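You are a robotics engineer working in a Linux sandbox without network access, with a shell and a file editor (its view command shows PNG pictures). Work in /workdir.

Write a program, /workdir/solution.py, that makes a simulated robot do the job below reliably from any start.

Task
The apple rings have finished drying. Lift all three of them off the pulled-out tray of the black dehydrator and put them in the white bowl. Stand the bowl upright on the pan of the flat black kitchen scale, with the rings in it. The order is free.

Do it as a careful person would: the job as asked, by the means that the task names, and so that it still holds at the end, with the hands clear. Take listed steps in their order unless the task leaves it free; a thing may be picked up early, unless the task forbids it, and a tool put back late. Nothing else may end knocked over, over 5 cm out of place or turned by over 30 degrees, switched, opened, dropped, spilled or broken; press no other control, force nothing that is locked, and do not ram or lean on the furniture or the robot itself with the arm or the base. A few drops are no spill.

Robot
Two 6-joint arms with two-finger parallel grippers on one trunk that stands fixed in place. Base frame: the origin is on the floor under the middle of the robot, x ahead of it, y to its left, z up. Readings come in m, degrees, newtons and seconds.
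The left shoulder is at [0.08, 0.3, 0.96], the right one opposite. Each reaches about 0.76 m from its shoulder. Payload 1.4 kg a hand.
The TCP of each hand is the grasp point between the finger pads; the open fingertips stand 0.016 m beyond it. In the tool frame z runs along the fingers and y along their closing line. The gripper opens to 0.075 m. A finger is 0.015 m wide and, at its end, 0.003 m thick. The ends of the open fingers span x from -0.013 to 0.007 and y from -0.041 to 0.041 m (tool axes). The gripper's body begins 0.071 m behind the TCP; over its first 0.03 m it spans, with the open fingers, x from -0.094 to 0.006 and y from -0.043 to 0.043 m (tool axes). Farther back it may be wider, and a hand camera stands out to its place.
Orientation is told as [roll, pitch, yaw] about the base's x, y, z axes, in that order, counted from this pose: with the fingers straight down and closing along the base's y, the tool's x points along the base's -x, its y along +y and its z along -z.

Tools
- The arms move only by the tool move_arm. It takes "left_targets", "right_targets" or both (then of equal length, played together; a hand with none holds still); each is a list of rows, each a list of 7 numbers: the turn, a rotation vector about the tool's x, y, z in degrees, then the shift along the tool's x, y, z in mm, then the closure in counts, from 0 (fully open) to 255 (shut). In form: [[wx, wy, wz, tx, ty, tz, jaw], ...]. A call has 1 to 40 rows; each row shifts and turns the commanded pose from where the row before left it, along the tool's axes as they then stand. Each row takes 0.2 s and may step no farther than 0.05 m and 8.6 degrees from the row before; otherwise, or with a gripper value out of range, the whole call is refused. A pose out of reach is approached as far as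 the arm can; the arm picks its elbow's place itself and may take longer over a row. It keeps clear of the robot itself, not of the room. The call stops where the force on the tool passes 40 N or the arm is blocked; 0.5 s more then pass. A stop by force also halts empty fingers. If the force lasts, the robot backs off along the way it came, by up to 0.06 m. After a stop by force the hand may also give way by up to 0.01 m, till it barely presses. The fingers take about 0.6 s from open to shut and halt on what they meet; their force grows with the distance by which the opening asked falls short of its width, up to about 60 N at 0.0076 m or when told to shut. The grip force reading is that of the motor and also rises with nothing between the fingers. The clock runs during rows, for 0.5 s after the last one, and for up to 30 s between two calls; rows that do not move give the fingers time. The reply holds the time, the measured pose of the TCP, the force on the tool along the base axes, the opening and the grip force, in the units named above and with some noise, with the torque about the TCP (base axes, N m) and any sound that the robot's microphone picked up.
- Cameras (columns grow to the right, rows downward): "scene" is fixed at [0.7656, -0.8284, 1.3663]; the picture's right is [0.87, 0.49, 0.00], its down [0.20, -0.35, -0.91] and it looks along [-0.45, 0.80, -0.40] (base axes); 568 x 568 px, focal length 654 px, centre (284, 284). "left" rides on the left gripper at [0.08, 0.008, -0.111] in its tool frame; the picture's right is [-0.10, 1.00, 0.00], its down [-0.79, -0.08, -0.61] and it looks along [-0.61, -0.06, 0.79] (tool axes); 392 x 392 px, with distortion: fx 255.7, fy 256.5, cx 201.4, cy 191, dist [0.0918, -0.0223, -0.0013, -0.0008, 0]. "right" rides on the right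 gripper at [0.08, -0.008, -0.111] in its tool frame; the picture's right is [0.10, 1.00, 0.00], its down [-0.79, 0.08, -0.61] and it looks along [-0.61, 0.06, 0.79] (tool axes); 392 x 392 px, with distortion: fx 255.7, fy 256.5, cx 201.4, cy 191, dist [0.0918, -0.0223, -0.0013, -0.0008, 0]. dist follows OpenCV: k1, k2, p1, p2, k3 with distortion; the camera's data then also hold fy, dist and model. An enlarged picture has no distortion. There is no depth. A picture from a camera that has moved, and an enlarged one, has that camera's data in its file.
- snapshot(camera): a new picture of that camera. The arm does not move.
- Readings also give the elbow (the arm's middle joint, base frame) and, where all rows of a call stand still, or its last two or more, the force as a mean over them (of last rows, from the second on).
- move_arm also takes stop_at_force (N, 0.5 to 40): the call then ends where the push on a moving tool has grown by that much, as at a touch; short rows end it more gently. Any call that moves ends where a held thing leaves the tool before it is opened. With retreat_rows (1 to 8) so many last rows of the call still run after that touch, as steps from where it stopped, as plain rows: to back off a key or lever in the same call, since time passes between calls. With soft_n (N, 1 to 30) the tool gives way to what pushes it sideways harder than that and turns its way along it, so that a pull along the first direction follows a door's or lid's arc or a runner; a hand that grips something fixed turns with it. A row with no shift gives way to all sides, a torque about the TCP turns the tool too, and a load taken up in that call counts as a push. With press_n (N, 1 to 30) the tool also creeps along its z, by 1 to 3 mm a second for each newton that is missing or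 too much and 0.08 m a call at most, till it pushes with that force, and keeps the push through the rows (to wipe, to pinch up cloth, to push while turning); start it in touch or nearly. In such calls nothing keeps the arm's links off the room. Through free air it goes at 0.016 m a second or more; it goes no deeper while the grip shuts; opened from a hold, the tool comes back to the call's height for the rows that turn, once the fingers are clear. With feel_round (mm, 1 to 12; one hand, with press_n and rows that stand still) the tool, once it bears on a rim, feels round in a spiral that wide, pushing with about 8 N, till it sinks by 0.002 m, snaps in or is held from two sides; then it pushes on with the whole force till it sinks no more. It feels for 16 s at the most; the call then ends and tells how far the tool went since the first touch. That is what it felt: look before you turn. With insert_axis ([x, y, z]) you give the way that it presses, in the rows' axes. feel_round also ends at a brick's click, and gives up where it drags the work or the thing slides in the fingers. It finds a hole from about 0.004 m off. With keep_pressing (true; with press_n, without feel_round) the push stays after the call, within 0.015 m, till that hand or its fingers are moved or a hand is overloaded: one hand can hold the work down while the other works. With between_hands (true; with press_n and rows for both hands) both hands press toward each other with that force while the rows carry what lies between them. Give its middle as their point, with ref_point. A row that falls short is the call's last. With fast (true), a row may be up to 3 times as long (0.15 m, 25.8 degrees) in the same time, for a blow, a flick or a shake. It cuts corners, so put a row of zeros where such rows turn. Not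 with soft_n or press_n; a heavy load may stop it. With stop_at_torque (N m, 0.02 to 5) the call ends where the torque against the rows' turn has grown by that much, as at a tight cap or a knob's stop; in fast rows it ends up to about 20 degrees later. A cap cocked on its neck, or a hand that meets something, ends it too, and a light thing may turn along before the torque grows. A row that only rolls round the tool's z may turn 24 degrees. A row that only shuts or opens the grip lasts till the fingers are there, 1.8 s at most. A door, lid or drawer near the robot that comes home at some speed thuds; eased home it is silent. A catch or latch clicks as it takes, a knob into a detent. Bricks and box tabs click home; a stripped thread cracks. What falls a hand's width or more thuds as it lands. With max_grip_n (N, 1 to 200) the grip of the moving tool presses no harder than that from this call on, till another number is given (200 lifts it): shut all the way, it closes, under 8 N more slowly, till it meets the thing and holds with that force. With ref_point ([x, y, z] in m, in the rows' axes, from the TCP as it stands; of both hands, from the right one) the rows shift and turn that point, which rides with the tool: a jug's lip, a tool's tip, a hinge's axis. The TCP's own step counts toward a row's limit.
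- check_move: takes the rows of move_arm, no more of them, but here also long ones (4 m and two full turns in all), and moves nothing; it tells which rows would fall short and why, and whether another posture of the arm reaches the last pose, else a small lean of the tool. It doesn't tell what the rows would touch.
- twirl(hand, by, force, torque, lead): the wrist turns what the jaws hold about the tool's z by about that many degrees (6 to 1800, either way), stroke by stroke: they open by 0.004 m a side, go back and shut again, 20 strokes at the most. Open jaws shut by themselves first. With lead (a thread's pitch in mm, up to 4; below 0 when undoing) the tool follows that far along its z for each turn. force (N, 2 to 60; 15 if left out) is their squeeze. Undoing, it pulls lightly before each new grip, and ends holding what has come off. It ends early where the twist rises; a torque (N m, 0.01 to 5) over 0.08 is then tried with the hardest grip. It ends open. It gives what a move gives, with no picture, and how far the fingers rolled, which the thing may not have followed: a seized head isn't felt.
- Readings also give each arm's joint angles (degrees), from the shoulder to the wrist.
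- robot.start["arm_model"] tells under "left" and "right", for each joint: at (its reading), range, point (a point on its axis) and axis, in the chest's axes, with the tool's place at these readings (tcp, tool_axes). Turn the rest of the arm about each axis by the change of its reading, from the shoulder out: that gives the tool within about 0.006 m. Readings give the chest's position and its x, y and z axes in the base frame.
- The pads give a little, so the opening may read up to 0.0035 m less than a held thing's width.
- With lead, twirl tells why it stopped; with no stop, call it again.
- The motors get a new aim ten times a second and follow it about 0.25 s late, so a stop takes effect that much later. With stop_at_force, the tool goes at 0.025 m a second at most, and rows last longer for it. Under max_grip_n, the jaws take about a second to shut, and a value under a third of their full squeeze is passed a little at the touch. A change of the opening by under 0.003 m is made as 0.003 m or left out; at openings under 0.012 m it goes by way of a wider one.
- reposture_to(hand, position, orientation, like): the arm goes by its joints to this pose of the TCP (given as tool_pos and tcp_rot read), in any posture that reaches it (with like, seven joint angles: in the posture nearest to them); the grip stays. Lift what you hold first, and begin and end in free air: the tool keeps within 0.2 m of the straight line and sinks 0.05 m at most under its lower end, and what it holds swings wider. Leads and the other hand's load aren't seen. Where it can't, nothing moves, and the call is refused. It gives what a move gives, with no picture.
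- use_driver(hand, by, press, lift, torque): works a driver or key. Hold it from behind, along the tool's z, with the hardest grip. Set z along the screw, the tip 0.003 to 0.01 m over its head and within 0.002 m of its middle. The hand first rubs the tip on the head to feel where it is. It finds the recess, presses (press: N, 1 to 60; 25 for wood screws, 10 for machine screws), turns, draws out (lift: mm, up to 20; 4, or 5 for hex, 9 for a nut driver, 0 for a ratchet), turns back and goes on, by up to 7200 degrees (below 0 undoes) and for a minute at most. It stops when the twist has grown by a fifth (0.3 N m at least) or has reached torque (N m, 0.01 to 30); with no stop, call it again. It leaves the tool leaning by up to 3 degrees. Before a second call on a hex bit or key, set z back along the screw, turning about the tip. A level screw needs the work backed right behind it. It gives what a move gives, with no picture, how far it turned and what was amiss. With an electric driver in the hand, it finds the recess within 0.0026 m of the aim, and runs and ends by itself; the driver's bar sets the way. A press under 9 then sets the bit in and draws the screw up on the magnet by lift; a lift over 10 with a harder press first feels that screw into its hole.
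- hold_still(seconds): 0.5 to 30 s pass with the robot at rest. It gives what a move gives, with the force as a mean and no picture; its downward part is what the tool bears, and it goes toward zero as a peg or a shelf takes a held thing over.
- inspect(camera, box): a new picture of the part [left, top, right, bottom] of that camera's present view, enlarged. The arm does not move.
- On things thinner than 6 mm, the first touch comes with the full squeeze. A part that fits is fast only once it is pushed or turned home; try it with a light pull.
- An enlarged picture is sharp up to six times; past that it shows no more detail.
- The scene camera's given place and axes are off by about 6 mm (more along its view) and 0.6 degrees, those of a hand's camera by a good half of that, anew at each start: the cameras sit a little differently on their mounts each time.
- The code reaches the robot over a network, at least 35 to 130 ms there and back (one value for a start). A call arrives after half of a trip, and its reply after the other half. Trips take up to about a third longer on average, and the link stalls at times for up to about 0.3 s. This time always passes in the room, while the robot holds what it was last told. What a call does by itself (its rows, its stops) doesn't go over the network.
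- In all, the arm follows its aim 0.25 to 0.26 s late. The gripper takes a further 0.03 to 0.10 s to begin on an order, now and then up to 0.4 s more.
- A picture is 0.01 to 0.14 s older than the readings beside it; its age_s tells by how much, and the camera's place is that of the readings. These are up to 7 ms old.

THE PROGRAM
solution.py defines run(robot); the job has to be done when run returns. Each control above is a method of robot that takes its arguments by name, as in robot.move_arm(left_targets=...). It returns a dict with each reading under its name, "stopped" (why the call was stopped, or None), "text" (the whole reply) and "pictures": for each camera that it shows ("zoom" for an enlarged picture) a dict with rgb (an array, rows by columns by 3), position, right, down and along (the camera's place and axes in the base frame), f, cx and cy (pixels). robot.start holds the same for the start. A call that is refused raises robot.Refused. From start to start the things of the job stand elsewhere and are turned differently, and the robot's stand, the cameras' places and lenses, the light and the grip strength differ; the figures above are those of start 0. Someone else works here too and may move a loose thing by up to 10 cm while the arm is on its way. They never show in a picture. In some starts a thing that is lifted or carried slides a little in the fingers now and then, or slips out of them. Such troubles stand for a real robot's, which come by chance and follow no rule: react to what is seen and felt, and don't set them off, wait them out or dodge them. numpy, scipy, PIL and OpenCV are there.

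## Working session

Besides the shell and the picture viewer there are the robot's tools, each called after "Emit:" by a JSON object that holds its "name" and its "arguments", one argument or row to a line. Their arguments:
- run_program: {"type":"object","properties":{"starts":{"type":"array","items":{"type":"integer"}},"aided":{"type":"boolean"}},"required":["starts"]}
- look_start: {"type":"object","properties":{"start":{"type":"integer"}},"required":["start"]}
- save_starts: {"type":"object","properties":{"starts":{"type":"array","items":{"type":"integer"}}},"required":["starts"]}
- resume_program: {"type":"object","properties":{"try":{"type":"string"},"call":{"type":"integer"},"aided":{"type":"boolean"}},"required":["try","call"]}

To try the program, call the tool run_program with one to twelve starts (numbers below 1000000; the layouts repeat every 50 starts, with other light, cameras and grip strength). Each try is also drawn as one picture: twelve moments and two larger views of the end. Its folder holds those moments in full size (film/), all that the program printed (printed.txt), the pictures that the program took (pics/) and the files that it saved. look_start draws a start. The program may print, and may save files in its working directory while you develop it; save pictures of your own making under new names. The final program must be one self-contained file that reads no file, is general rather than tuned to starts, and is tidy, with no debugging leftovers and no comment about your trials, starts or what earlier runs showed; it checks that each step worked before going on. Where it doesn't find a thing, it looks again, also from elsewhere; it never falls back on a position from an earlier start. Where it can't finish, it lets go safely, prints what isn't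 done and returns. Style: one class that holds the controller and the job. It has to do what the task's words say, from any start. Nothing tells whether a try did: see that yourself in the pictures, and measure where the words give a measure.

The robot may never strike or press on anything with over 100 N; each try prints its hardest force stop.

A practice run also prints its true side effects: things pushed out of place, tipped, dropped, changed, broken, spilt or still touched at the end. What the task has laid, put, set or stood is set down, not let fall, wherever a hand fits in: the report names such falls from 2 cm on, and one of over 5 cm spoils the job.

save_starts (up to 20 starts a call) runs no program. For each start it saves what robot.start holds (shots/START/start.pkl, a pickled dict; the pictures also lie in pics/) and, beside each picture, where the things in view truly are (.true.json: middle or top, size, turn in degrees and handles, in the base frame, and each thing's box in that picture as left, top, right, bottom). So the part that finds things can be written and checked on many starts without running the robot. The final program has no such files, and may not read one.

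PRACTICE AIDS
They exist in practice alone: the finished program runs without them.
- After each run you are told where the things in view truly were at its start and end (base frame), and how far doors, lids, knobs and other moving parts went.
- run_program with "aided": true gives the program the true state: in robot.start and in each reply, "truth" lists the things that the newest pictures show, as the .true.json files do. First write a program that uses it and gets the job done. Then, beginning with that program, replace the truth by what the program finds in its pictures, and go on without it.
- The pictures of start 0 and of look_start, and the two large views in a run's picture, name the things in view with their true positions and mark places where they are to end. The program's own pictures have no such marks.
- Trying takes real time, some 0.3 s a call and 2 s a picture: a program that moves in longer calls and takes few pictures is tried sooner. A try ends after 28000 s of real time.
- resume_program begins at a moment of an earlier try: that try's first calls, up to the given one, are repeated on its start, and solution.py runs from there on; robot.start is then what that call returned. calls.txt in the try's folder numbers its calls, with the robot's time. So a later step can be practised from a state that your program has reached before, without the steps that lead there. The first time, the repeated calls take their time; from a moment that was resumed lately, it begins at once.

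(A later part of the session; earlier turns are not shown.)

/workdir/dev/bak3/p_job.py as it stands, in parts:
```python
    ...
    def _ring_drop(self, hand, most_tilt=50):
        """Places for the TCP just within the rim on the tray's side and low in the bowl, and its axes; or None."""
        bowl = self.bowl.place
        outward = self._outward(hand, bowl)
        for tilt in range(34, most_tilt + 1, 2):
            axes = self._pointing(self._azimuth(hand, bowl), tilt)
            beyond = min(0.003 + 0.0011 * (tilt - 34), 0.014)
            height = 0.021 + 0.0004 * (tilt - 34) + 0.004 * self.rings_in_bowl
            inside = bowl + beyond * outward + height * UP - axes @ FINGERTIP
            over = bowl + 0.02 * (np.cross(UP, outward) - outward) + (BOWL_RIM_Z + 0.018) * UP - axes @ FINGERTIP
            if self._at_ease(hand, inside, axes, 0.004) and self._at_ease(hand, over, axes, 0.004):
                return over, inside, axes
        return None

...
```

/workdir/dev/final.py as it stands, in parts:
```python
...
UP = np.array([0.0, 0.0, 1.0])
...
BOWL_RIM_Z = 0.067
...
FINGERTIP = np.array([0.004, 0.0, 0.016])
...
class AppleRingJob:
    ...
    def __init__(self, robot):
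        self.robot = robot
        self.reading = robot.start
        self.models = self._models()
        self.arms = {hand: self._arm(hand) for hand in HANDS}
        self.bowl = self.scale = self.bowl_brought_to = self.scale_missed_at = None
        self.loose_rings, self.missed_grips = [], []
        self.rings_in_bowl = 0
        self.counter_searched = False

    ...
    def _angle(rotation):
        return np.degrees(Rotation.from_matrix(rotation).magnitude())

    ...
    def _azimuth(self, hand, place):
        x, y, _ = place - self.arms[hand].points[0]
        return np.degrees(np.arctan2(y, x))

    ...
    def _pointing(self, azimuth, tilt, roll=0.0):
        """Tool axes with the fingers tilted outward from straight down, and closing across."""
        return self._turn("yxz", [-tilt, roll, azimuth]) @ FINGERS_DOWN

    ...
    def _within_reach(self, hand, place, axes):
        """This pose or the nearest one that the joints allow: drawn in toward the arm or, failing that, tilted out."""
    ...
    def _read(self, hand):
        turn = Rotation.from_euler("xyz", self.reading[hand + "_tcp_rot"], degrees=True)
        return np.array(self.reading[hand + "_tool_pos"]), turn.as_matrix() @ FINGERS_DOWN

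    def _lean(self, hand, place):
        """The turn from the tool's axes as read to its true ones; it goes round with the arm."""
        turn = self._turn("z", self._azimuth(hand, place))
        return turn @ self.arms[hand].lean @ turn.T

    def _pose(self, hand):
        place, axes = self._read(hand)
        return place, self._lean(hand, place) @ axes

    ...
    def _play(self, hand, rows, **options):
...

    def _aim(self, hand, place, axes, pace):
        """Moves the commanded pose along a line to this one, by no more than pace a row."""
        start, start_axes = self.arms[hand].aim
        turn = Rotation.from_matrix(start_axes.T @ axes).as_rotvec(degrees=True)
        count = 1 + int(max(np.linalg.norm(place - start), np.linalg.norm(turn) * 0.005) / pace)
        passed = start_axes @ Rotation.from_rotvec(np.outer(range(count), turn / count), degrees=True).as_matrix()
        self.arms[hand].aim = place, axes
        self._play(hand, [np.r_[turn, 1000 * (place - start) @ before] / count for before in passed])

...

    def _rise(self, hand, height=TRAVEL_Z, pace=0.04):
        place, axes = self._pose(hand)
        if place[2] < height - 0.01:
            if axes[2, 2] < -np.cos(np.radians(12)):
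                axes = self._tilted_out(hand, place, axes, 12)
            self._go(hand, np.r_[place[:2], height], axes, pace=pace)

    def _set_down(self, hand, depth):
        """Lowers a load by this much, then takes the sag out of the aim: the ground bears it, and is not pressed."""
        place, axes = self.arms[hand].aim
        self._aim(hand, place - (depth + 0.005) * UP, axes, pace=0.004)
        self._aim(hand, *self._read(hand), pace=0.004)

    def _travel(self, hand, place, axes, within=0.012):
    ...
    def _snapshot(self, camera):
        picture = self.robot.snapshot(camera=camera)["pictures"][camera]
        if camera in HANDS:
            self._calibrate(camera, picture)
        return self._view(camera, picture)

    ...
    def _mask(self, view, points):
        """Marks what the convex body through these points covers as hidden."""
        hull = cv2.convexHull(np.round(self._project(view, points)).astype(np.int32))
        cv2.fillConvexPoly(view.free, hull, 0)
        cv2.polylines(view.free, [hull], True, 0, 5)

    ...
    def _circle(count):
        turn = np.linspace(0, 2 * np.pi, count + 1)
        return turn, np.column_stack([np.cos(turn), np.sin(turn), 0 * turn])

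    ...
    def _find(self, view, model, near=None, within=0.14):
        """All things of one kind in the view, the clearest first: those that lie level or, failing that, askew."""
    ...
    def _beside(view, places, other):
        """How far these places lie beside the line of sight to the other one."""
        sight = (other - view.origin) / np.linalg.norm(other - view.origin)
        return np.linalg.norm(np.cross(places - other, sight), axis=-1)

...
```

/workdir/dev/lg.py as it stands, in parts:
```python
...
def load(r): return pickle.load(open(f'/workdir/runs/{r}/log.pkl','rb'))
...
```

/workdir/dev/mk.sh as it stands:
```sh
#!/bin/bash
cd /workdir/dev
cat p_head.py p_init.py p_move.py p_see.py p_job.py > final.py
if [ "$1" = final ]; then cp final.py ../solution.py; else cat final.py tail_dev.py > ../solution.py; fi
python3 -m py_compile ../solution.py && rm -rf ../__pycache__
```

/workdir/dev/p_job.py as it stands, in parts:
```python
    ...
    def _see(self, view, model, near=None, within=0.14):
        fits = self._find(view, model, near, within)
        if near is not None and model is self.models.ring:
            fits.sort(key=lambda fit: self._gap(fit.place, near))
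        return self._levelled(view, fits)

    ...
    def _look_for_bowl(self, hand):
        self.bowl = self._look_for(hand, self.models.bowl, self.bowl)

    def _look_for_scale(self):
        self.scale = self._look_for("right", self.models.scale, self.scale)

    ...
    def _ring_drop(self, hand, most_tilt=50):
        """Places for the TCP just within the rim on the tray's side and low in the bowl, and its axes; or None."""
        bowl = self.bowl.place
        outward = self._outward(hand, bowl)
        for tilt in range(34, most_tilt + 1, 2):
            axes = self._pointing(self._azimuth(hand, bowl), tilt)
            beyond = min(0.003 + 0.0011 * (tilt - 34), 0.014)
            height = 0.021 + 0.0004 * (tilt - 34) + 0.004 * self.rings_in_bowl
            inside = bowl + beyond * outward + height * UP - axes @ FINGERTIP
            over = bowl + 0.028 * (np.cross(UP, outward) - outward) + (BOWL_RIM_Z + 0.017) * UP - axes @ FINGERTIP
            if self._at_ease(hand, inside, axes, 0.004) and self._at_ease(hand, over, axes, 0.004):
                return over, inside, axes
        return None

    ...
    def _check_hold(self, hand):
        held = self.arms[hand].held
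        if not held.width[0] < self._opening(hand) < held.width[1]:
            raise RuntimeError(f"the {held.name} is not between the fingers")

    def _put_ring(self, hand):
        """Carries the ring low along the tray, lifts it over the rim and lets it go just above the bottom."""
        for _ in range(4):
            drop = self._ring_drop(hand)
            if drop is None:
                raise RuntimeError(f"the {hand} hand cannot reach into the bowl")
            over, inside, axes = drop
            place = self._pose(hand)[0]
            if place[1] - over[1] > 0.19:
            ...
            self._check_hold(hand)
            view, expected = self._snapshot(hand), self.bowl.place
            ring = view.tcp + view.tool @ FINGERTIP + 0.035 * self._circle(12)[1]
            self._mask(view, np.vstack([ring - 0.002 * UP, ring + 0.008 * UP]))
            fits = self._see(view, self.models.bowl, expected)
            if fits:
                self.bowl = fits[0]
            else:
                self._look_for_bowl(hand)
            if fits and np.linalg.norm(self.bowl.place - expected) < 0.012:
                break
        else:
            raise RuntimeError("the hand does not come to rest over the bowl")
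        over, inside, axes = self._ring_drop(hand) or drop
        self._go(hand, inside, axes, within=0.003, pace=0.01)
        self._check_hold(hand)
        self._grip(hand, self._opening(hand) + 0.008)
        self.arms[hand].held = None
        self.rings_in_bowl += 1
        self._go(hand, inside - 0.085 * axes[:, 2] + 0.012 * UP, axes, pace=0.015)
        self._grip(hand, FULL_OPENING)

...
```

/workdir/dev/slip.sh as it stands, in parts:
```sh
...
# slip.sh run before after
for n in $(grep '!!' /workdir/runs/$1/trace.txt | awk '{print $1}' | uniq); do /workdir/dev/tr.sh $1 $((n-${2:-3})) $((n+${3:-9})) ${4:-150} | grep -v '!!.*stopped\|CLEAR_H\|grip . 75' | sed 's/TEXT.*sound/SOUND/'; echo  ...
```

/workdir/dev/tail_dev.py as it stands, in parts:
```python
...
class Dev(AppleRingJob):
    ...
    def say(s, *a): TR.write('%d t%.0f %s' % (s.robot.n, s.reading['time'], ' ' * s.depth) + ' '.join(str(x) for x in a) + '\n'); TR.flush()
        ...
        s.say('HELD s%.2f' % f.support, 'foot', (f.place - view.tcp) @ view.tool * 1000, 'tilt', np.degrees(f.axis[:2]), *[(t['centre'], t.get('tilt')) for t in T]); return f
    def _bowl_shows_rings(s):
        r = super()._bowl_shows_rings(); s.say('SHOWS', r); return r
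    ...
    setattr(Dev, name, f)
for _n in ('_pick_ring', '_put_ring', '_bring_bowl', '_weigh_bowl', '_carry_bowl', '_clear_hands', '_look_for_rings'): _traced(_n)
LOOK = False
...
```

```bash
cd /workdir; python3 - <<'E'
def sub(p,a,b):
    p='/workdir/dev/'+p; s=open(p).read(); assert s.count(a)==1,(p,a,s.count(a)); open(p,'w').write(s.replace(a,b))
def between(p,a,b,new):
    p='/workdir/dev/'+p; s=open(p).read(); i=s.index(a); j=s.index(b,i); open(p,'w').write(s[:i]+new+s[j:])

between('p_move.py','    def _aim(','    def _rise(','''    def _aim(self, hand, poses, pace):
        """Moves the commanded pose along lines through these poses, by no more than pace a row."""
        arm, rows = self.arms[hand], []
        for (start, start_axes), (place, axes) in zip([arm.aim] + poses, poses):
            turn = Rotation.from_matrix(start_axes.T @ axes).as_rotvec(degrees=True)
            count = 1 + int(max(np.linalg.norm(place - start), np.linalg.norm(turn) * 0.005) / pace)
            passed = start_axes @ Rotation.from_rotvec(np.outer(range(count), turn / count), degrees=True).as_matrix()
            rows += [np.r_[turn, 1000 * (place - start) @ before] / count for before in passed]
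        arm.aim = poses[-1]
        self._play(hand, rows)

    def _past(self, hand, place, axes):
        """The pose to aim at for a true one: past it by as much as the soft joints now trail."""
        (aim, aim_axes), (now, now_axes) = self.arms[hand].aim, self._read(hand)
        trail = Rotation.from_matrix(aim_axes @ now_axes.T).as_rotvec(degrees=True)
        turn = Rotation.from_rotvec(np.clip(trail, -8, 8), degrees=True).as_matrix() @ self._lean(hand, place).T
        return self._within_reach(hand, place + np.clip(aim - now, [-0.025, -0.025, -0.009], 0.035), turn @ axes)

    def _go(self, hand, place, axes, within=0.012, pace=0.04):
        """Goes to a true pose, amending its aim until it is there."""
        arm = self.arms[hand]
        for _ in range(6):
            now, now_axes = self._pose(hand)
            if np.linalg.norm(place - now) < within and self._angle(axes @ now_axes.T) < 1 + 300 * within:
                break
            aim, aim_axes = self._past(hand, place, axes)
            if np.linalg.norm(aim - arm.aim[0]) < 0.0007 and self._angle(aim_axes @ arm.aim[1].T) < 0.7:
                break
            self._aim(hand, [(aim, aim_axes)], pace)

''')
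sub('p_move.py','''        self._aim(hand, place - (depth + 0.005) * UP, axes, pace=0.004)
        self._aim(hand, *self._read(hand), pace=0.004)
''','''        self._aim(hand, [(place - (depth + 0.005) * UP, axes)], pace=0.004)
        self._aim(hand, [self._read(hand)], pace=0.004)
''')
sub('p_job.py',"0.028 * (np.cross(UP, outward) - outward) + (BOWL_RIM_Z + 0.017)","0.02 * (np.cross(UP, outward) - outward) + (BOWL_RIM_Z + 0.018)")
between('p_job.py','    def _put_ring(','        self._go(hand, inside, axes, within=0.003','''    def _way_into_bowl(self, hand):
        drop = self._ring_drop(hand)
        if drop is None:
            raise RuntimeError(f"the {hand} hand cannot reach into the bowl")
        return drop

    def _hover_over_bowl(self, hand):
        """Brings the hand to rest over the bowl, where it sees best how the bowl stands."""
        from_afar = self._see_bowl_from_afar()
        for _ in range(4):
            over, _, axes = self._way_into_bowl(hand)
            self._rise(hand, over[2] + 0.005, pace=0.02)
            self._go(hand, over, axes, within=0.005, pace=0.025)
            view, expected = self._snapshot(hand), self.bowl.place
            if self.arms[hand].held:
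                self._check_hold(hand)
                ring = view.tcp + view.tool @ FINGERTIP + 0.035 * self._circle(12)[1]
                self._mask(view, np.vstack([ring - 0.002 * UP, ring + 0.008 * UP]))
            fits = self._see(view, self.models.bowl, expected)
            if fits:
                self.bowl = fits[0]
            else:
                self._look_for_bowl(hand)
            if fits and np.linalg.norm(self.bowl.place - expected) < 0.012:
                self.bowl_from_afar = from_afar
                return
        raise RuntimeError("the hand does not come to rest over the bowl")

    def _put_ring(self, hand):
        """Carries the ring low along the tray, then over the rim, and lets it go just above the bottom.

        It stops above the bowl for a look only where the scene camera cannot vouch that the bowl has stayed.
        """
        over, place = self._way_into_bowl(hand)[0], self._pose(hand)[0]
        if place[1] - over[1] > 0.19:
            place = np.array([place[0], over[1] + 0.15, max(place[2], over[2] - 0.035)])
            self._go(hand, place, self._pointing(self._azimuth(hand, place), 40), pace=0.025)
        if not self._bowl_shift() < 0.005:
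            self._hover_over_bowl(hand)
        over, inside, axes = self._way_into_bowl(hand)
        self._rise(hand, over[2] + 0.005, pace=0.02)
        self._check_hold(hand)
        self._aim(hand, [self._past(hand, place, axes) for place in (over, 0.3 * over + 0.7 * inside)], pace=0.025)
        if self._bowl_shift() > 0.012:
            raise RuntimeError("the bowl was moved")
''')
sub('p_job.py','''    def _look_for_scale(self):''','''    def _see_bowl_from_afar(self):
        return (self._find(self._snapshot("scene"), self.models.bowl, self.bowl.place) or [None])[0]

    def _bowl_shift(self):
        """How far the scene camera shows the bowl to have moved since a hand was over it; NaN if it cannot tell."""
        now = self.bowl_from_afar and self._see_bowl_from_afar()
        return self._beside(now.view, now.place, self.bowl_from_afar.place) if now else np.nan

    def _look_for_scale(self):''')
sub('p_job.py','''                    self._look_for_bowl(hand)
                    return True
''','''                    self._look_for_bowl(hand)
                    self._hover_over_bowl(hand)
                    return True
''')
sub('p_init.py',"self.bowl = self.scale = self.bowl_brought_to = self.scale_missed_at = None","self.bowl = self.bowl_from_afar = self.bowl_brought_to = self.scale = self.scale_missed_at = None")
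sub('tail_dev.py',"    def _bowl_shows_rings(s):","""    def _bowl_shift(s):
        r = super()._bowl_shift(); s.say('SHIFT %.1f' % (r * 1000), 'at', (s._pose('left')[0] + s._pose('left')[1] @ FINGERTIP - s.bowl.place) * 1000, [t['centre'] for t in s.robot.truth if t['name'] == 'used dish' and 'centre' in t]); return r
    def _bowl_shows_rings(s):""")
sub('tail_dev.py',"'_clear_hands', '_look_for_rings')","'_clear_hands', '_look_for_rings', '_hover_over_bowl')")
E
grep -n '_aim(' dev/p_*.py dev/tail_dev.py; dev/mk.sh; awk 'length>120' dev/final.py
python3 - <<'E'
import pickle,glob
for s in range(40):
    import os
    p=f'/workdir/shots/{s}/start.pkl'
    if os.path.exists(p):
        c=pickle.load(open(p,'rb'))['pictures']['scene']['position']
        if c[1]>0: print(s,[round(float(x),2) for x in c],end='; ')
E
```

```text
dev/p_job.py:265:        self._aim(hand, [self._past(hand, place, axes) for place in (over, 0.3 * over + 0.7 * inside)], pace=0.025)
dev/p_move.py:94:    def _aim(self, hand, poses, pace):
dev/p_move.py:122:            self._aim(hand, [(aim, aim_axes)], pace)
dev/p_move.py:134:        self._aim(hand, [(place - (depth + 0.005) * UP, axes)], pace=0.004)
dev/p_move.py:135:        self._aim(hand, [self._read(hand)], pace=0.004)
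3 [0.5, 0.82, 1.36]; 9 [0.36, 0.8, 1.37]; 11 [0.51, 0.74, 1.36]; 13 [0.64, 0.86, 1.42]; 31 [0.71, 0.78, 1.33]; 39 [0.32, 0.79, 1.39]; 
```

Emit:
{"name": "run_program", "arguments": {
  "starts": [238,239,129,253,259,261,250,251,252,254,255,256],
  "aided": true
}}

```text
start 238: the program ran to its end; ended at 532 s after 296 calls; force stops 0; side effects: apple ring was let fall 3 cm into its place; picture: runs/024_start238/film.png
truly, at the start (base frame, m): apple ring middle [0.59, 0.195, 0.931], turned -90.0 degrees; apple ring middle [0.59, 0.3, 0.931], turned -90.0 degrees; apple ring middle [0.575, 0.11, 0.931], turned -90.0 degrees; used dish middle [0.575, -0.105, 0.944], turned -89.0 degrees; kitchen scale pan top [0.598, -0.28, 0.928], turned -90.0 degrees; kitchen scale tare button middle [0.494, -0.335, 0.929], slid to -0.0 (shut 0.0, open 0.002); kitchen scale middle [0.58, -0.28, 0.919], turned -90.0 degrees; top left unit drawer middle [0.658, 0.43, 0.781], slid to 0.0 (shut 0.0, open 0.475); bottom drying tray middle [0.707, 0.2, 0.931], turned -180.0 degrees; right middle cupboard door middle [0.459, -0.495, 0.511], turned to 0.0 degrees (shut 0.0, open 108.0)
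truly, at the end (base frame, m): apple ring middle [0.601, -0.282, 0.939], turned -134.0 degrees; used dish top [0.6, -0.281, 0.936], turned -110.0 degrees; apple ring middle [0.607, -0.28, 0.951], turned -147.0 degrees; apple ring middle [0.603, -0.283, 0.945], turned -135.0 degrees; used dish middle [0.6, -0.281, 0.962], turned -110.0 degrees; kitchen scale pan top [0.598, -0.28, 0.928], turned -90.0 degrees; kitchen scale tare button middle [0.494, -0.335, 0.929], slid to -0.0 (shut 0.0, open 0.002); kitchen scale middle [0.58, -0.28, 0.919], turned -90.0 degrees; bottom drying tray middle [0.707, 0.2, 0.931], turned -180.0 degrees
truly, parts that move: kitchen scale tare button slides from 0 (shut) to 2 (open) mm: -0 at the start, -0 to -0 on the way, -0 at the end; top left unit drawer slides from 0 (shut) to 475 (open) mm: 0 at the start, 0 to 0 on the way, 0 at the end; right middle cupboard door turns from 0 (shut) to 108 (open) degrees: 0 at the start, 0 to 0 on the way, 0 at the end; dehydrator door turns from 0 (shut) to 192 (open) degrees: 192 at the start, 192 to 192 on the way, 192 at the end; left middle cupboard door turns from 0 (shut) to 108 (open) degrees: 0 at the start, 0 to 0 on the way, 0 at the end; second left unit drawer slides from 0 (shut) to 475 (open) mm: -0 at the start, -0 to -0 on the way, -0 at the end
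Trying again, as the left hand cannot reach into the bowl.
Trying again, as the left arm stopped: stopped in row 3 (left hand): the held thing left the tool; the commanded pose is now the measured one.
Trying again, as the left arm stopped: stopped in row 9 (left hand): the held thing left the tool; the commanded pose is now the measured one.
Not sure: no ring lies about, but only 2 were seen to go into the bowl.
calls 296 pics 91 t 531.9 cal [True, True]

start 239: the program ran to its end; ended at 271 s after 204 calls; force stops 0; side effects: none; picture: runs/024_start239/film.png
truly, at the start (base frame, m): apple ring middle [0.54, 0.195, 0.931], turned -90.0 degrees; apple ring middle [0.54, 0.3, 0.931], turned -90.0 degrees; apple ring middle [0.525, 0.11, 0.931], turned -90.0 degrees; used dish middle [0.539, -0.093, 0.944], turned 3.0 degrees; kitchen scale pan top [0.548, -0.28, 0.928], turned -90.0 degrees; kitchen scale tare button middle [0.444, -0.335, 0.929], slid to -0.0 (shut 0.0, open 0.002); kitchen scale middle [0.53, -0.28, 0.919], turned -90.0 degrees; top left unit drawer middle [0.608, 0.43, 0.781], slid to 0.0 (shut 0.0, open 0.475); bottom drying tray middle [0.657, 0.2, 0.931], turned -180.0 degrees; second left unit drawer middle [0.608, 0.43, 0.637], slid to -0.0 (shut 0.0, open 0.475); right middle cupboard door middle [0.409, -0.495, 0.511], turned to 0.0 degrees (shut 0.0, open 108.0)
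truly, at the end (base frame, m): apple ring middle [0.557, -0.282, 0.945], turned -145.0 degrees; apple ring middle [0.55, -0.27, 0.951], turned -155.0 degrees; used dish middle [0.553, -0.278, 0.962], turned -27.0 degrees; kitchen scale tare button middle [0.444, -0.335, 0.929], slid to -0.0 (shut 0.0, open 0.002); kitchen scale middle [0.53, -0.28, 0.919], turned -90.0 degrees; bottom drying tray middle [0.657, 0.2, 0.931], turned -180.0 degrees
truly, parts that move: kitchen scale tare button slides from 0 (shut) to 2 (open) mm: -0 at the start, -0 to -0 on the way, -0 at the end; top left unit drawer slides from 0 (shut) to 475 (open) mm: 0 at the start, 0 to 0 on the way, 0 at the end; second left unit drawer slides from 0 (shut) to 475 (open) mm: -0 at the start, -0 to -0 on the way, -0 at the end; right middle cupboard door turns from 0 (shut) to 108 (open) degrees: 0 at the start, 0 to 0 on the way, 0 at the end; dehydrator door turns from 0 (shut) to 192 (open) degrees: 192 at the start, 192 to 192 on the way, 192 at the end; left middle cupboard door turns from 0 (shut) to 108 (open) degrees: 0 at the start, 0 to 0 on the way, 0 at the end
Trying again, as the left arm stopped: stopped in row 3 (left hand): the held thing left the tool; the commanded pose is now the measured one.
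Trying again, as the left arm stopped: stopped in row 3 (left hand): the held thing left the tool; the commanded pose is now the measured one.
calls 204 pics 59 t 267.1 cal [True, True]

start 129: the program ran to its end; ended at 323 s after 207 calls; force stops 0; side effects: none; picture: runs/024_start129/film.png
truly, at the start (base frame, m): apple ring middle [0.59, 0.145, 0.931], turned -90.0 degrees; used dish top [0.486, -0.145, 0.918], turned -85.0 degrees; apple ring middle [0.59, 0.25, 0.931], turned -90.0 degrees; apple ring middle [0.575, 0.06, 0.931], turned -90.0 degrees; used dish middle [0.486, -0.145, 0.944], turned -85.0 degrees; kitchen scale pan top [0.598, -0.33, 0.928], turned -90.0 degrees; kitchen scale tare button middle [0.494, -0.385, 0.929], slid to -0.0 (shut 0.0, open 0.002); kitchen scale middle [0.58, -0.33, 0.919], turned -90.0 degrees; top left unit drawer middle [0.658, 0.38, 0.781], slid to 0.0 (shut 0.0, open 0.475); bottom drying tray middle [0.707, 0.15, 0.931], turned -180.0 degrees; second left unit drawer middle [0.658, 0.38, 0.637], slid to -0.0 (shut 0.0, open 0.475)
truly, at the end (base frame, m): used dish top [0.592, -0.337, 0.936], turned -116.0 degrees; apple ring middle [0.592, -0.342, 0.945], turned -133.0 degrees; apple ring middle [0.592, -0.334, 0.951], turned 152.0 degrees; used dish middle [0.592, -0.337, 0.962], turned -116.0 degrees; kitchen scale pan top [0.598, -0.33, 0.928], turned -90.0 degrees; kitchen scale tare button middle [0.494, -0.385, 0.929], slid to -0.0 (shut 0.0, open 0.002); kitchen scale middle [0.58, -0.33, 0.919], turned -90.0 degrees
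truly, parts that move: kitchen scale tare button slides from 0 (shut) to 2 (open) mm: -0 at the start, -0 to -0 on the way, -0 at the end; top left unit drawer slides from 0 (shut) to 475 (open) mm: 0 at the start, 0 to 0 on the way, 0 at the end; second left unit drawer slides from 0 (shut) to 475 (open) mm: -0 at the start, -0 to -0 on the way, -0 at the end; dehydrator door turns from 0 (shut) to 192 (open) degrees: 192 at the start, 192 to 192 on the way, 192 at the end; left middle cupboard door turns from 0 (shut) to 108 (open) degrees: 0 at the start, 0 to 0 on the way, 0 at the end
Trying again, as the left arm stopped: stopped in row 8 (left hand): the held thing left the tool; the commanded pose is now the measured one.
calls 207 pics 59 t 321.9 cal [True, True]

start 253: the program ran to its end; ended at 201 s after 139 calls; force stops 0; side effects: none; picture: runs/024_start253/film.png
truly, at the start (base frame, m): apple ring middle [0.54, 0.195, 0.931], turned -90.0 degrees; apple ring middle [0.54, 0.3, 0.931], turned -90.0 degrees; apple ring middle [0.525, 0.11, 0.931], turned -90.0 degrees; used dish middle [0.481, -0.1, 0.944], turned 7.0 degrees; kitchen scale pan top [0.548, -0.28, 0.928], turned -90.0 degrees; kitchen scale tare button middle [0.444, -0.335, 0.929], slid to -0.0 (shut 0.0, open 0.002); kitchen scale middle [0.53, -0.28, 0.919], turned -90.0 degrees; top left unit drawer middle [0.608, 0.43, 0.781], slid to 0.0 (shut 0.0, open 0.475); bottom drying tray middle [0.657, 0.2, 0.931], turned -180.0 degrees; second left unit drawer middle [0.608, 0.43, 0.637], slid to -0.0 (shut 0.0, open 0.475); right middle cupboard door middle [0.409, -0.495, 0.511], turned to 0.0 degrees (shut 0.0, open 108.0)
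truly, at the end (base frame, m): apple ring middle [0.561, -0.29, 0.951], turned -141.0 degrees; used dish middle [0.556, -0.283, 0.962], turned -20.0 degrees; kitchen scale tare button middle [0.444, -0.335, 0.929], slid to -0.0 (shut 0.0, open 0.002); kitchen scale middle [0.53, -0.28, 0.919], turned -90.0 degrees; bottom drying tray middle [0.657, 0.2, 0.931], turned -180.0 degrees; dehydrator door middle [0.697, 0.2, 1.243], turned to 192.0 degrees (shut 0.0, open 192.0)
truly, parts that move: kitchen scale tare button slides from 0 (shut) to 2 (open) mm: -0 at the start, -0 to -0 on the way, -0 at the end; top left unit drawer slides from 0 (shut) to 475 (open) mm: 0 at the start, 0 to 0 on the way, 0 at the end; second left unit drawer slides from 0 (shut) to 475 (open) mm: -0 at the start, -0 to -0 on the way, -0 at the end; right middle cupboard door turns from 0 (shut) to 108 (open) degrees: 0 at the start, 0 to 0 on the way, 0 at the end; dehydrator door turns from 0 (shut) to 192 (open) degrees: 192 at the start, 192 to 192 on the way, 192 at the end; left middle cupboard door turns from 0 (shut) to 108 (open) degrees: 0 at the start, 0 to 0 on the way, 0 at the end
calls 139 pics 39 t 196.9 cal [True, True]

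start 259: the program ran to its end; ended at 292 s after 222 calls; force stops 0; side effects: none; picture: runs/024_start259/film.png
truly, at the start (base frame, m): apple ring middle [0.59, 0.195, 0.931], turned -90.0 degrees; apple ring middle [0.59, 0.3, 0.931], turned -90.0 degrees; apple ring middle [0.575, 0.11, 0.931], turned -90.0 degrees; used dish middle [0.552, -0.1, 0.944], turned -175.0 degrees; kitchen scale pan top [0.598, -0.28, 0.928], turned -90.0 degrees; kitchen scale tare button middle [0.494, -0.335, 0.929], slid to -0.0 (shut 0.0, open 0.002); kitchen scale middle [0.58, -0.28, 0.919], turned -90.0 degrees; top left unit drawer middle [0.658, 0.43, 0.781], slid to 0.0 (shut 0.0, open 0.475); bottom drying tray middle [0.707, 0.2, 0.931], turned -180.0 degrees; right middle cupboard door middle [0.459, -0.495, 0.511], turned to 0.0 degrees (shut 0.0, open 108.0)
truly, at the end (base frame, m): apple ring middle [0.612, -0.288, 0.951], turned -134.0 degrees; used dish middle [0.607, -0.281, 0.962], turned 157.0 degrees; kitchen scale tare button middle [0.494, -0.335, 0.929], slid to -0.0 (shut 0.0, open 0.002); kitchen scale middle [0.58, -0.28, 0.919], turned -90.0 degrees; bottom drying tray middle [0.705, 0.194, 0.931], turned -178.0 degrees
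truly, parts that move: kitchen scale tare button slides from 0 (shut) to 2 (open) mm: -0 at the start, -0 to -0 on the way, -0 at the end; top left unit drawer slides from 0 (shut) to 475 (open) mm: 0 at the start, 0 to 0 on the way, 0 at the end; right middle cupboard door turns from 0 (shut) to 108 (open) degrees: 0 at the start, 0 to 0 on the way, 0 at the end; dehydrator door turns from 0 (shut) to 192 (open) degrees: 192 at the start, 192 to 192 on the way, 192 at the end; left middle cupboard door turns from 0 (shut) to 108 (open) degrees: 0 at the start, 0 to 0 on the way, 0 at the end; second left unit drawer slides from 0 (shut) to 475 (open) mm: -0 at the start, -0 to -0 on the way, -0 at the end
Trying again, as the ring is not between the fingers.
calls 222 pics 54 t 287.3 cal [True, True]

start 261: the program ran to its end; ended at 233 s after 157 calls; force stops 0; side effects: none; picture: runs/024_start261/film.png
truly, at the start (base frame, m): apple ring middle [0.49, 0.145, 0.931], turned -90.0 degrees; apple ring middle [0.49, 0.25, 0.931], turned -90.0 degrees; apple ring middle [0.475, 0.06, 0.931], turned -90.0 degrees; used dish middle [0.504, -0.153, 0.944], turned -2.0 degrees; kitchen scale pan top [0.498, -0.33, 0.928], turned -90.0 degrees; kitchen scale tare button middle [0.394, -0.385, 0.929], slid to -0.0 (shut 0.0, open 0.002); kitchen scale middle [0.48, -0.33, 0.919], turned -90.0 degrees; bottom drying tray middle [0.607, 0.15, 0.931], turned -180.0 degrees; top left unit drawer middle [0.558, 0.38, 0.781], slid to 0.0 (shut 0.0, open 0.475); cutting board middle [0.63, 0.525, 0.917], turned -87.0 degrees; dehydrator door middle [0.647, 0.15, 1.243], turned to 192.0 degrees (shut 0.0, open 192.0)
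truly, at the end (base frame, m): apple ring middle [0.508, -0.335, 0.945], turned -156.0 degrees; apple ring middle [0.507, -0.336, 0.951], turned -156.0 degrees; used dish middle [0.507, -0.329, 0.962], turned -35.0 degrees; kitchen scale tare button middle [0.394, -0.385, 0.929], slid to -0.0 (shut 0.0, open 0.002); kitchen scale middle [0.48, -0.33, 0.919], turned -90.0 degrees; bottom drying tray middle [0.607, 0.15, 0.931], turned -180.0 degrees; dehydrator door middle [0.647, 0.15, 1.243], turned to 192.0 degrees (shut 0.0, open 192.0)
truly, parts that move: kitchen scale tare button slides from 0 (shut) to 2 (open) mm: -0 at the start, -0 to -0 on the way, -0 at the end; top left unit drawer slides from 0 (shut) to 475 (open) mm: 0 at the start, 0 to 0 on the way, 0 at the end; dehydrator door turns from 0 (shut) to 192 (open) degrees: 192 at the start, 192 to 192 on the way, 192 at the end; left middle cupboard door turns from 0 (shut) to 108 (open) degrees: 0 at the start, 0 to 0 on the way, 0 at the end; second left unit drawer slides from 0 (shut) to 475 (open) mm: -0 at the start, -0 to -0 on the way, -0 at the end
calls 157 pics 49 t 229.4 cal [True, True]

start 250: the program ran to its end; ended at 399 s after 219 calls; force stops 0; side effects: apple ring was let fall 4 cm into its place; picture: runs/024_start250/film.png
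truly, at the start (base frame, m): apple ring middle [0.49, 0.145, 0.931], turned -90.0 degrees; apple ring middle [0.49, 0.25, 0.931], turned -90.0 degrees; apple ring middle [0.475, 0.06, 0.931], turned -90.0 degrees; used dish middle [0.503, -0.146, 0.944], turned 178.0 degrees; kitchen scale pan top [0.498, -0.33, 0.928], turned -90.0 degrees; kitchen scale tare button middle [0.394, -0.385, 0.929], slid to -0.0 (shut 0.0, open 0.002); kitchen scale middle [0.48, -0.33, 0.919], turned -90.0 degrees; bottom drying tray middle [0.607, 0.15, 0.931], turned -180.0 degrees; top left unit drawer middle [0.558, 0.38, 0.781], slid to 0.0 (shut 0.0, open 0.475); cutting board middle [0.63, 0.525, 0.917], turned -87.0 degrees; dehydrator door middle [0.647, 0.15, 1.243], turned to 192.0 degrees (shut 0.0, open 192.0)
truly, at the end (base frame, m): apple ring middle [0.503, -0.329, 0.945], turned -152.0 degrees; apple ring middle [0.505, -0.333, 0.951], turned -158.0 degrees; apple ring middle [0.506, -0.328, 0.939], turned -160.0 degrees; used dish middle [0.506, -0.326, 0.962], turned 145.0 degrees; kitchen scale tare button middle [0.394, -0.385, 0.929], slid to -0.0 (shut 0.0, open 0.002); kitchen scale middle [0.48, -0.33, 0.919], turned -90.0 degrees; bottom drying tray middle [0.607, 0.15, 0.931], turned -180.0 degrees; cutting board middle [0.63, 0.525, 0.917], turned -87.0 degrees; dehydrator door middle [0.647, 0.15, 1.243], turned to 192.0 degrees (shut 0.0, open 192.0)
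truly, parts that move: kitchen scale tare button slides from 0 (shut) to 2 (open) mm: -0 at the start, -0 to -0 on the way, -0 at the end; top left unit drawer slides from 0 (shut) to 475 (open) mm: 0 at the start, 0 to 0 on the way, 0 at the end; dehydrator door turns from 0 (shut) to 192 (open) degrees: 192 at the start, 192 to 192 on the way, 192 at the end; left middle cupboard door turns from 0 (shut) to 108 (open) degrees: 0 at the start, 0 to 0 on the way, 0 at the end; second left unit drawer slides from 0 (shut) to 475 (open) mm: -0 at the start, -0 to -0 on the way, -0 at the end
Trying again, as the left arm stopped: stopped in row 9 (left hand): the held thing left the tool; the commanded pose is now the measured one.
Not sure: no ring lies about, but only 2 were seen to go into the bowl.
calls 219 pics 78 t 399.4 cal [True, True]

start 251: the program ran to its end; ended at 184 s after 129 calls; force stops 0; side effects: none; picture: runs/024_start251/film.png
truly, at the start (base frame, m): apple ring middle [0.54, 0.195, 0.931], turned -90.0 degrees; apple ring middle [0.54, 0.3, 0.931], turned -90.0 degrees; apple ring middle [0.525, 0.11, 0.931], turned -90.0 degrees; used dish middle [0.473, -0.097, 0.944], turned 93.0 degrees; kitchen scale pan top [0.548, -0.28, 0.928], turned -90.0 degrees; kitchen scale tare button middle [0.444, -0.335, 0.929], slid to -0.0 (shut 0.0, open 0.002); kitchen scale middle [0.53, -0.28, 0.919], turned -90.0 degrees; top left unit drawer middle [0.608, 0.43, 0.781], slid to 0.0 (shut 0.0, open 0.475); bottom drying tray middle [0.657, 0.2, 0.931], turned -180.0 degrees; second left unit drawer middle [0.608, 0.43, 0.637], slid to -0.0 (shut 0.0, open 0.475); right middle cupboard door middle [0.409, -0.495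, 0.511], turned to 0.0 degrees (shut 0.0, open 108.0)
truly, at the end (base frame, m): apple ring middle [0.56, -0.283, 0.951], turned -140.0 degrees; used dish middle [0.559, -0.276, 0.962], turned 63.0 degrees; kitchen scale tare button middle [0.444, -0.335, 0.929], slid to -0.0 (shut 0.0, open 0.002); kitchen scale middle [0.53, -0.28, 0.919], turned -90.0 degrees; bottom drying tray middle [0.657, 0.2, 0.931], turned -180.0 degrees
truly, parts that move: kitchen scale tare button slides from 0 (shut) to 2 (open) mm: -0 at the start, -0 to -0 on the way, -0 at the end; top left unit drawer slides from 0 (shut) to 475 (open) mm: 0 at the start, 0 to 0 on the way, 0 at the end; second left unit drawer slides from 0 (shut) to 475 (open) mm: -0 at the start, -0 to -0 on the way, -0 at the end; right middle cupboard door turns from 0 (shut) to 108 (open) degrees: 0 at the start, 0 to 0 on the way, 0 at the end; dehydrator door turns from 0 (shut) to 192 (open) degrees: 192 at the start, 192 to 192 on the way, 192 at the end; left middle cupboard door turns from 0 (shut) to 108 (open) degrees: 0 at the start, 0 to 0 on the way, 0 at the end
calls 129 pics 38 t 179.3 cal [True, True]

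start 252: the program ran to its end; ended at 180 s after 126 calls; force stops 0; side effects: none; picture: runs/024_start252/film.png
truly, at the start (base frame, m): apple ring middle [0.54, 0.195, 0.931], turned -90.0 degrees; apple ring middle [0.54, 0.3, 0.931], turned -90.0 degrees; apple ring middle [0.525, 0.11, 0.931], turned -90.0 degrees; used dish middle [0.528, -0.101, 0.944], turned 176.0 degrees; kitchen scale pan top [0.548, -0.28, 0.928], turned -90.0 degrees; kitchen scale tare button middle [0.444, -0.335, 0.929], slid to -0.0 (shut 0.0, open 0.002); kitchen scale middle [0.53, -0.28, 0.919], turned -90.0 degrees; top left unit drawer middle [0.608, 0.43, 0.781], slid to 0.0 (shut 0.0, open 0.475); bottom drying tray middle [0.657, 0.2, 0.931], turned -180.0 degrees; second left unit drawer middle [0.608, 0.43, 0.637], slid to -0.0 (shut 0.0, open 0.475); right middle cupboard door middle [0.409, -0.495, 0.511], turned to 0.0 degrees (shut 0.0, open 108.0)
truly, at the end (base frame, m): apple ring middle [0.562, -0.277, 0.939], turned -140.0 degrees; apple ring middle [0.563, -0.289, 0.951], turned -139.0 degrees; used dish middle [0.561, -0.276, 0.962], turned 154.0 degrees; kitchen scale tare button middle [0.444, -0.335, 0.929], slid to -0.0 (shut 0.0, open 0.002); kitchen scale middle [0.53, -0.28, 0.919], turned -90.0 degrees; bottom drying tray middle [0.657, 0.2, 0.931], turned -180.0 degrees
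truly, parts that move: kitchen scale tare button slides from 0 (shut) to 2 (open) mm: -0 at the start, -0 to -0 on the way, -0 at the end; top left unit drawer slides from 0 (shut) to 475 (open) mm: 0 at the start, 0 to 0 on the way, 0 at the end; second left unit drawer slides from 0 (shut) to 475 (open) mm: -0 at the start, -0 to -0 on the way, -0 at the end; right middle cupboard door turns from 0 (shut) to 108 (open) degrees: 0 at the start, 0 to 0 on the way, 0 at the end; dehydrator door turns from 0 (shut) to 192 (open) degrees: 192 at the start, 192 to 192 on the way, 192 at the end
calls 126 pics 38 t 174.6 cal [True, True]

start 254: the program ran to its end; ended at 228 s after 159 calls; force stops 0; side effects: none; picture: runs/024_start254/film.png
truly, at the start (base frame, m): apple ring middle [0.54, 0.145, 0.931], turned -90.0 degrees; apple ring middle [0.54, 0.25, 0.931], turned -90.0 degrees; apple ring middle [0.525, 0.06, 0.931], turned -90.0 degrees; used dish middle [0.523, -0.147, 0.944], turned 7.0 degrees; kitchen scale pan top [0.548, -0.33, 0.928], turned -90.0 degrees; kitchen scale tare button middle [0.444, -0.385, 0.929], slid to -0.0 (shut 0.0, open 0.002); kitchen scale middle [0.53, -0.33, 0.919], turned -90.0 degrees; top left unit drawer middle [0.608, 0.38, 0.781], slid to 0.0 (shut 0.0, open 0.475); bottom drying tray middle [0.657, 0.15, 0.931], turned -180.0 degrees; second left unit drawer middle [0.608, 0.38, 0.637], slid to -0.0 (shut 0.0, open 0.475); cutting board middle [0.68, 0.525, 0.917], turned -87.0 degrees; left middle cupboard door middle [0.409, -0.095, 0.511], turned to 0.0 degrees (shut 0.0, open 108.0)
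truly, at the end (base frame, m): apple ring middle [0.556, -0.333, 0.945], turned -151.0 degrees; apple ring middle [0.556, -0.332, 0.951], turned -150.0 degrees; used dish middle [0.556, -0.327, 0.962], turned -23.0 degrees; kitchen scale tare button middle [0.444, -0.385, 0.929], slid to -0.0 (shut 0.0, open 0.002); kitchen scale middle [0.53, -0.33, 0.919], turned -90.0 degrees; bottom drying tray middle [0.657, 0.15, 0.931], turned -180.0 degrees
truly, parts that move: kitchen scale tare button slides from 0 (shut) to 2 (open) mm: -0 at the start, -0 to -0 on the way, -0 at the end; top left unit drawer slides from 0 (shut) to 475 (open) mm: 0 at the start, 0 to 0 on the way, 0 at the end; second left unit drawer slides from 0 (shut) to 475 (open) mm: -0 at the start, -0 to -0 on the way, -0 at the end; left middle cupboard door turns from 0 (shut) to 108 (open) degrees: 0 at the start, 0 to 0 on the way, 0 at the end; dehydrator door turns from 0 (shut) to 192 (open) degrees: 192 at the start, 192 to 192 on the way, 192 at the end
calls 159 pics 48 t 226.6 cal [True, True]

start 255: the program did not end by itself; ended at 99 s after 73 calls; force stops 0; side effects: apple ring is still touched; picture: runs/024_start255/film.png
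truly, at the start (base frame, m): apple ring middle [0.54, 0.195, 0.931], turned -90.0 degrees; apple ring middle [0.54, 0.3, 0.931], turned -90.0 degrees; apple ring middle [0.525, 0.11, 0.931], turned -90.0 degrees; used dish middle [0.526, -0.106, 0.944], turned 2.0 degrees; kitchen scale pan top [0.548, -0.28, 0.928], turned -90.0 degrees; kitchen scale tare button middle [0.444, -0.335, 0.929], slid to -0.0 (shut 0.0, open 0.002); kitchen scale middle [0.53, -0.28, 0.919], turned -90.0 degrees; top left unit drawer middle [0.608, 0.43, 0.781], slid to 0.0 (shut 0.0, open 0.475); bottom drying tray middle [0.657, 0.2, 0.931], turned -180.0 degrees; second left unit drawer middle [0.608, 0.43, 0.637], slid to -0.0 (shut 0.0, open 0.475); right middle cupboard door middle [0.409, -0.495, 0.511], turned to 0.0 degrees (shut 0.0, open 108.0)
truly, at the end (base frame, m): apple ring middle [0.54, 0.195, 0.931], turned -90.0 degrees; apple ring middle [0.54, 0.3, 0.931], turned -90.0 degrees; apple ring middle [0.525, 0.111, 0.956], turned -90.0 degrees; used dish middle [0.459, -0.069, 0.944], turned 3.0 degrees; kitchen scale pan top [0.548, -0.28, 0.928], turned -90.0 degrees; bottom drying tray middle [0.657, 0.2, 0.931], turned 180.0 degrees; kitchen scale tare button middle [0.444, -0.335, 0.929], slid to -0.0 (shut 0.0, open 0.002); kitchen scale middle [0.53, -0.28, 0.919], turned -90.0 degrees; dehydrator door middle [0.697, 0.2, 1.243], turned to 192.0 degrees (shut 0.0, open 192.0); second lowest drying tray middle [0.871, 0.2, 0.98], turned 180.0 degrees; third lowest drying tray middle [0.872, 0.2, 1.008], turned 180.0 degrees; third highest drying tray middle [0.87, 0.2, 1.036], turned 180.0 degrees; second highest drying tray middle [0.871, 0.2, 1.064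], turned 180.0 degrees; top drying tray middle [0.872, 0.2, 1.092], turned 180.0 degrees
truly, parts that move: kitchen scale tare button slides from 0 (shut) to 2 (open) mm: -0 at the start, -0 to -0 on the way, -0 at the end; top left unit drawer slides from 0 (shut) to 475 (open) mm: 0 at the start, 0 to 0 on the way, 0 at the end; second left unit drawer slides from 0 (shut) to 475 (open) mm: -0 at the start, -0 to -0 on the way, -0 at the end; right middle cupboard door turns from 0 (shut) to 108 (open) degrees: 0 at the start, 0 to 0 on the way, 0 at the end; dehydrator door turns from 0 (shut) to 192 (open) degrees: 192 at the start, 192 to 192 on the way, 192 at the end

start 256: the program ran to its end; ended at 216 s after 140 calls; force stops 0; side effects: none; picture: runs/024_start256/film.png
truly, at the start (base frame, m): apple ring middle [0.54, 0.195, 0.931], turned -90.0 degrees; used dish top [0.506, -0.098, 0.918], turned -86.0 degrees; apple ring middle [0.54, 0.3, 0.931], turned -90.0 degrees; apple ring middle [0.525, 0.11, 0.931], turned -90.0 degrees; used dish middle [0.506, -0.098, 0.944], turned -86.0 degrees; kitchen scale pan top [0.548, -0.28, 0.928], turned -90.0 degrees; kitchen scale tare button middle [0.444, -0.335, 0.929], slid to -0.0 (shut 0.0, open 0.002); kitchen scale middle [0.53, -0.28, 0.919], turned -90.0 degrees; top left unit drawer middle [0.608, 0.43, 0.781], slid to 0.0 (shut 0.0, open 0.475); bottom drying tray middle [0.657, 0.2, 0.931], turned -180.0 degrees; second left unit drawer middle [0.608, 0.43, 0.637], slid to -0.0 (shut 0.0, open 0.475); right middle cupboard door middle [0.409, -0.495, 0.511], turned to 0.0 degrees (shut 0.0, open 108.0)
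truly, at the end (base frame, m): apple ring middle [0.558, -0.283, 0.945], turned -138.0 degrees; used dish top [0.557, -0.278, 0.936], turned -110.0 degrees; apple ring middle [0.56, -0.29, 0.951], turned -138.0 degrees; apple ring middle [0.558, -0.28, 0.939], turned -141.0 degrees; used dish middle [0.557, -0.278, 0.962], turned -110.0 degrees; kitchen scale tare button middle [0.444, -0.335, 0.929], slid to -0.0 (shut 0.0, open 0.002); kitchen scale middle [0.53, -0.28, 0.919], turned -90.0 degrees; bottom drying tray middle [0.657, 0.2, 0.931], turned -180.0 degrees
truly, parts that move: kitchen scale tare button slides from 0 (shut) to 2 (open) mm: -0 at the start, -0 to -0 on the way, -0 at the end; top left unit drawer slides from 0 (shut) to 475 (open) mm: 0 at the start, 0 to 0 on the way, 0 at the end; second left unit drawer slides from 0 (shut) to 475 (open) mm: -0 at the start, -0 to -0 on the way, -0 at the end; right middle cupboard door turns from 0 (shut) to 108 (open) degrees: 0 at the start, 0 to 0 on the way, 0 at the end; dehydrator door turns from 0 (shut) to 192 (open) degrees: 192 at the start, 192 to 192 on the way, 192 at the end
calls 140 pics 40 t 211.5 cal [True, True]
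```

```bash
cd /workdir; ls -la runs/024_start255; cat runs/024_start255/printed.txt | tail -30; tail -12 runs/024_start255/trace.txt | sed 's/  */ /g' | cut -c1-190; tail -5 runs/024_start255/calls.txt | cut -c1-250
```

```text
total 1160
drwxr-xr-x   4 agent agent    4096 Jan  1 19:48 .
drwxr-xr-x 149 agent agent    4096 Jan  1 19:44 ..
-rw-r--r--   1 agent agent    1373 Jan  1  1970 calls.txt
drwxr-xr-x   2 agent agent    4096 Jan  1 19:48 film
-rw-r--r--   1 agent agent 1086525 Jan  1  1970 film.png
drwxr-xr-x   2 agent agent    4096 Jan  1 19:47 pics
-rw-r--r--   1 agent agent       0 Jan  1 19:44 printed.txt
-rw-r--r--   1 agent agent   67838 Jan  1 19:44 solution.py
-rw-r--r--   1 agent agent    5839 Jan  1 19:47 trace.txt
53 t80 go l [ 452. -36.2 1035. ] tilt34 n1 err [ 3.5 -2.7 3.1] 1.0deg trail [-0.4 -0.6 -6.5] w75.0
54 t82 go l [ 471. 123.8 1058.5] tilt25 n1 err [ 0.9 -2.8 -11.4] 1.5deg trail [-1.2 2.2 4.9] w75.0
55 t82 FIND l ring [536.2 197.8 938.2] s0.97 tilt[-0.5 1.2] e[-3.8 2.8 4.2]; [526.4 111.9 932.9] s0.95 tilt[-2.8 0.5] e[ 1.4 1.9 -1.1];
56 t84 go l [ 514.6 115.4 1035. ] tilt38 n1 err [-1.7 -1. 0.3] 0.3deg trail [0.5 3.2 4.6] w75.0
57 t85 go l [514.6 115.4 991.1] tilt38 n1 err [-1.4 1.2 0.1] 0.3deg trail [1.9 2. 4.6] w75.0
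58 t85 FIND l ring [535.9 197.2 937.4] s0.97 tilt[2. 0.3] e[-4.1 2.2 3.4]; [524.7 111.2 934.2] s0.96 tilt[ 0.7 -0.2] e[-0.3 1.2 0.2];
61 t88 go l [519.2 113.5 967.3] tilt38 n3 err [-0.2 0.1 -3.2] 0.6deg trail [ 2.6 1. -0.3] w75.0
62 t88 FIND l ring [526.1 109.8 934.4] s0.97 tilt[ 0.4 -0.2] e[ 1.1 -0.2 0.4]; [547.5 195.6 931.7] s0.92 tilt[-0.3 0.4] e[ 7.5 0.6 -2.3];
67 t93 go l [520.1 112.2 945.3] tilt38 n5 err [1.5 0.2 0.8] 0.4deg trail [-6.2 3.6 -8.6] w75.0
69 t96 grip l 0 -> w59.5 F2.4
72 t99 go l [520.1 112.2 973.3] tilt38 n3 err [ 0.3 -0.1 -0.6] 0.2deg trail [ 2.6 -0.4 12.6] w59.5
72 t99 _PUT_RING left
69 95.6 s move_arm
70 96.8 s move_arm
71 97.8 s move_arm
72 98.6 s move_arm
73 98.7 s snapshot
```

```bash
cd /workdir; for r in runs/024_*; do echo "$(basename $r): $(grep SHIFT $r/trace.txt | awk '{printf "%s ", $4}') hovers $(grep -c _HOVER_OVER_BOWL $r/trace.txt)"; done; grep -h SHIFT runs/024_start25[1246]/trace.txt | sed 's/  */ /g' | cut -c1-110
```

```text
024_start129: 0.8 13.5 2.1 1.2 nan 117.6 0.5  hovers 4
024_start238: 1.3 1.2 0.3 0.9 0.5 0.6  hovers 2
024_start239: 0.2 0.1 0.1 0.2 0.2 0.1 0.3 0.1  hovers 2
024_start250: 0.3 2.3 0.7 2.2 2.1  hovers 2
024_start251: 0.0 0.2 0.1 0.2 0.1 0.2  hovers 1
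024_start252: 0.1 0.1 1.2 1.3 1.3 1.0  hovers 1
024_start253: 0.1 0.0 0.4 0.2 0.3 0.2  hovers 1
024_start254: 0.2 0.2 0.2 0.1 0.2 0.1  hovers 1
024_start255:  hovers 2
024_start256: 0.1 0.1 0.1 0.1 0.1 0.2  hovers 1
024_start259: 0.4 0.3 0.4 0.1 0.4 0.5  hovers 1
024_start261: 0.1 0.4 0.1 0.2 0.2 0.3  hovers 2
34 t40 SHIFT 0.0 at [ 51.1 203.9 43.4] [[0.473, -0.097, 0.944]]
37 t45 SHIFT 0.2 at [ 1.5 6.6 56.1] [[0.473, -0.097, 0.944]]
59 t72 SHIFT 0.1 at [ 65.1 179.2 61.1] [[0.473, -0.097, 0.944]]
62 t75 SHIFT 0.2 at [ 2.8 8. 49.3] [[0.473, -0.097, 0.944]]
86 t106 SHIFT 0.1 at [ 66.2 179.8 57.9] [[0.473, -0.097, 0.944]]
89 t110 SHIFT 0.2 at [ 2.7 6.8 49.2] [[0.473, -0.097, 0.944]]
31 t38 SHIFT 0.1 at [ 13.1 180.6 61.4] [[0.528, -0.101, 0.944]]
34 t42 SHIFT 0.1 at [ 7.6 5.2 47.9] [[0.528, -0.101, 0.944]]
53 t64 SHIFT 1.2 at [ -1.5 212.2 42.9] [[0.529, -0.1, 0.944]]
56 t68 SHIFT 1.3 at [ 4.7 6.8 55.4] [[0.529, -0.1, 0.944]]
81 t97 SHIFT 1.3 at [ 14.3 179.5 50.1] [[0.529, -0.1, 0.944]]
84 t101 SHIFT 1.0 at [ 3.5 8.9 45.9] [[0.529, -0.1, 0.944]]
68 t94 SHIFT 0.2 at [ 82.5 169.3 42. ] [[0.446, -0.104, 0.944]]
71 t98 SHIFT 0.2 at [ 3.6 8.2 48.3] [[0.446, -0.104, 0.944]]
91 t123 SHIFT 0.2 at [ 98.2 181. 59.6] [[0.446, -0.104, 0.944]]
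94 t127 SHIFT 0.1 at [ 4.1 6.5 48.3] [[0.446, -0.104, 0.944]]
115 t152 SHIFT 0.2 at [101.4 180.3 61.3] [[0.446, -0.104, 0.944]]
118 t156 SHIFT 0.1 at [ 3.1 6.8 53.1] [[0.446, -0.104, 0.944]]
34 t45 SHIFT 0.1 at [ 21.7 207.4 44.2] [[0.506, -0.098, 0.944]]
37 t50 SHIFT 0.1 at [ 2.3 5.5 55.3] [[0.506, -0.098, 0.944]]
60 t80 SHIFT 0.1 at [ 39. 177.9 61.3] [[0.506, -0.098, 0.944]]
63 t85 SHIFT 0.1 at [ 2.7 5.8 50.3] [[0.506, -0.098, 0.944]]
93 t132 SHIFT 0.1 at [ 53.2 179.9 53.3] [[0.506, -0.098, 0.944]]
96 t136 SHIFT 0.2 at [ 2.7 5.8 51.5] [[0.506, -0.098, 0.944]]
```

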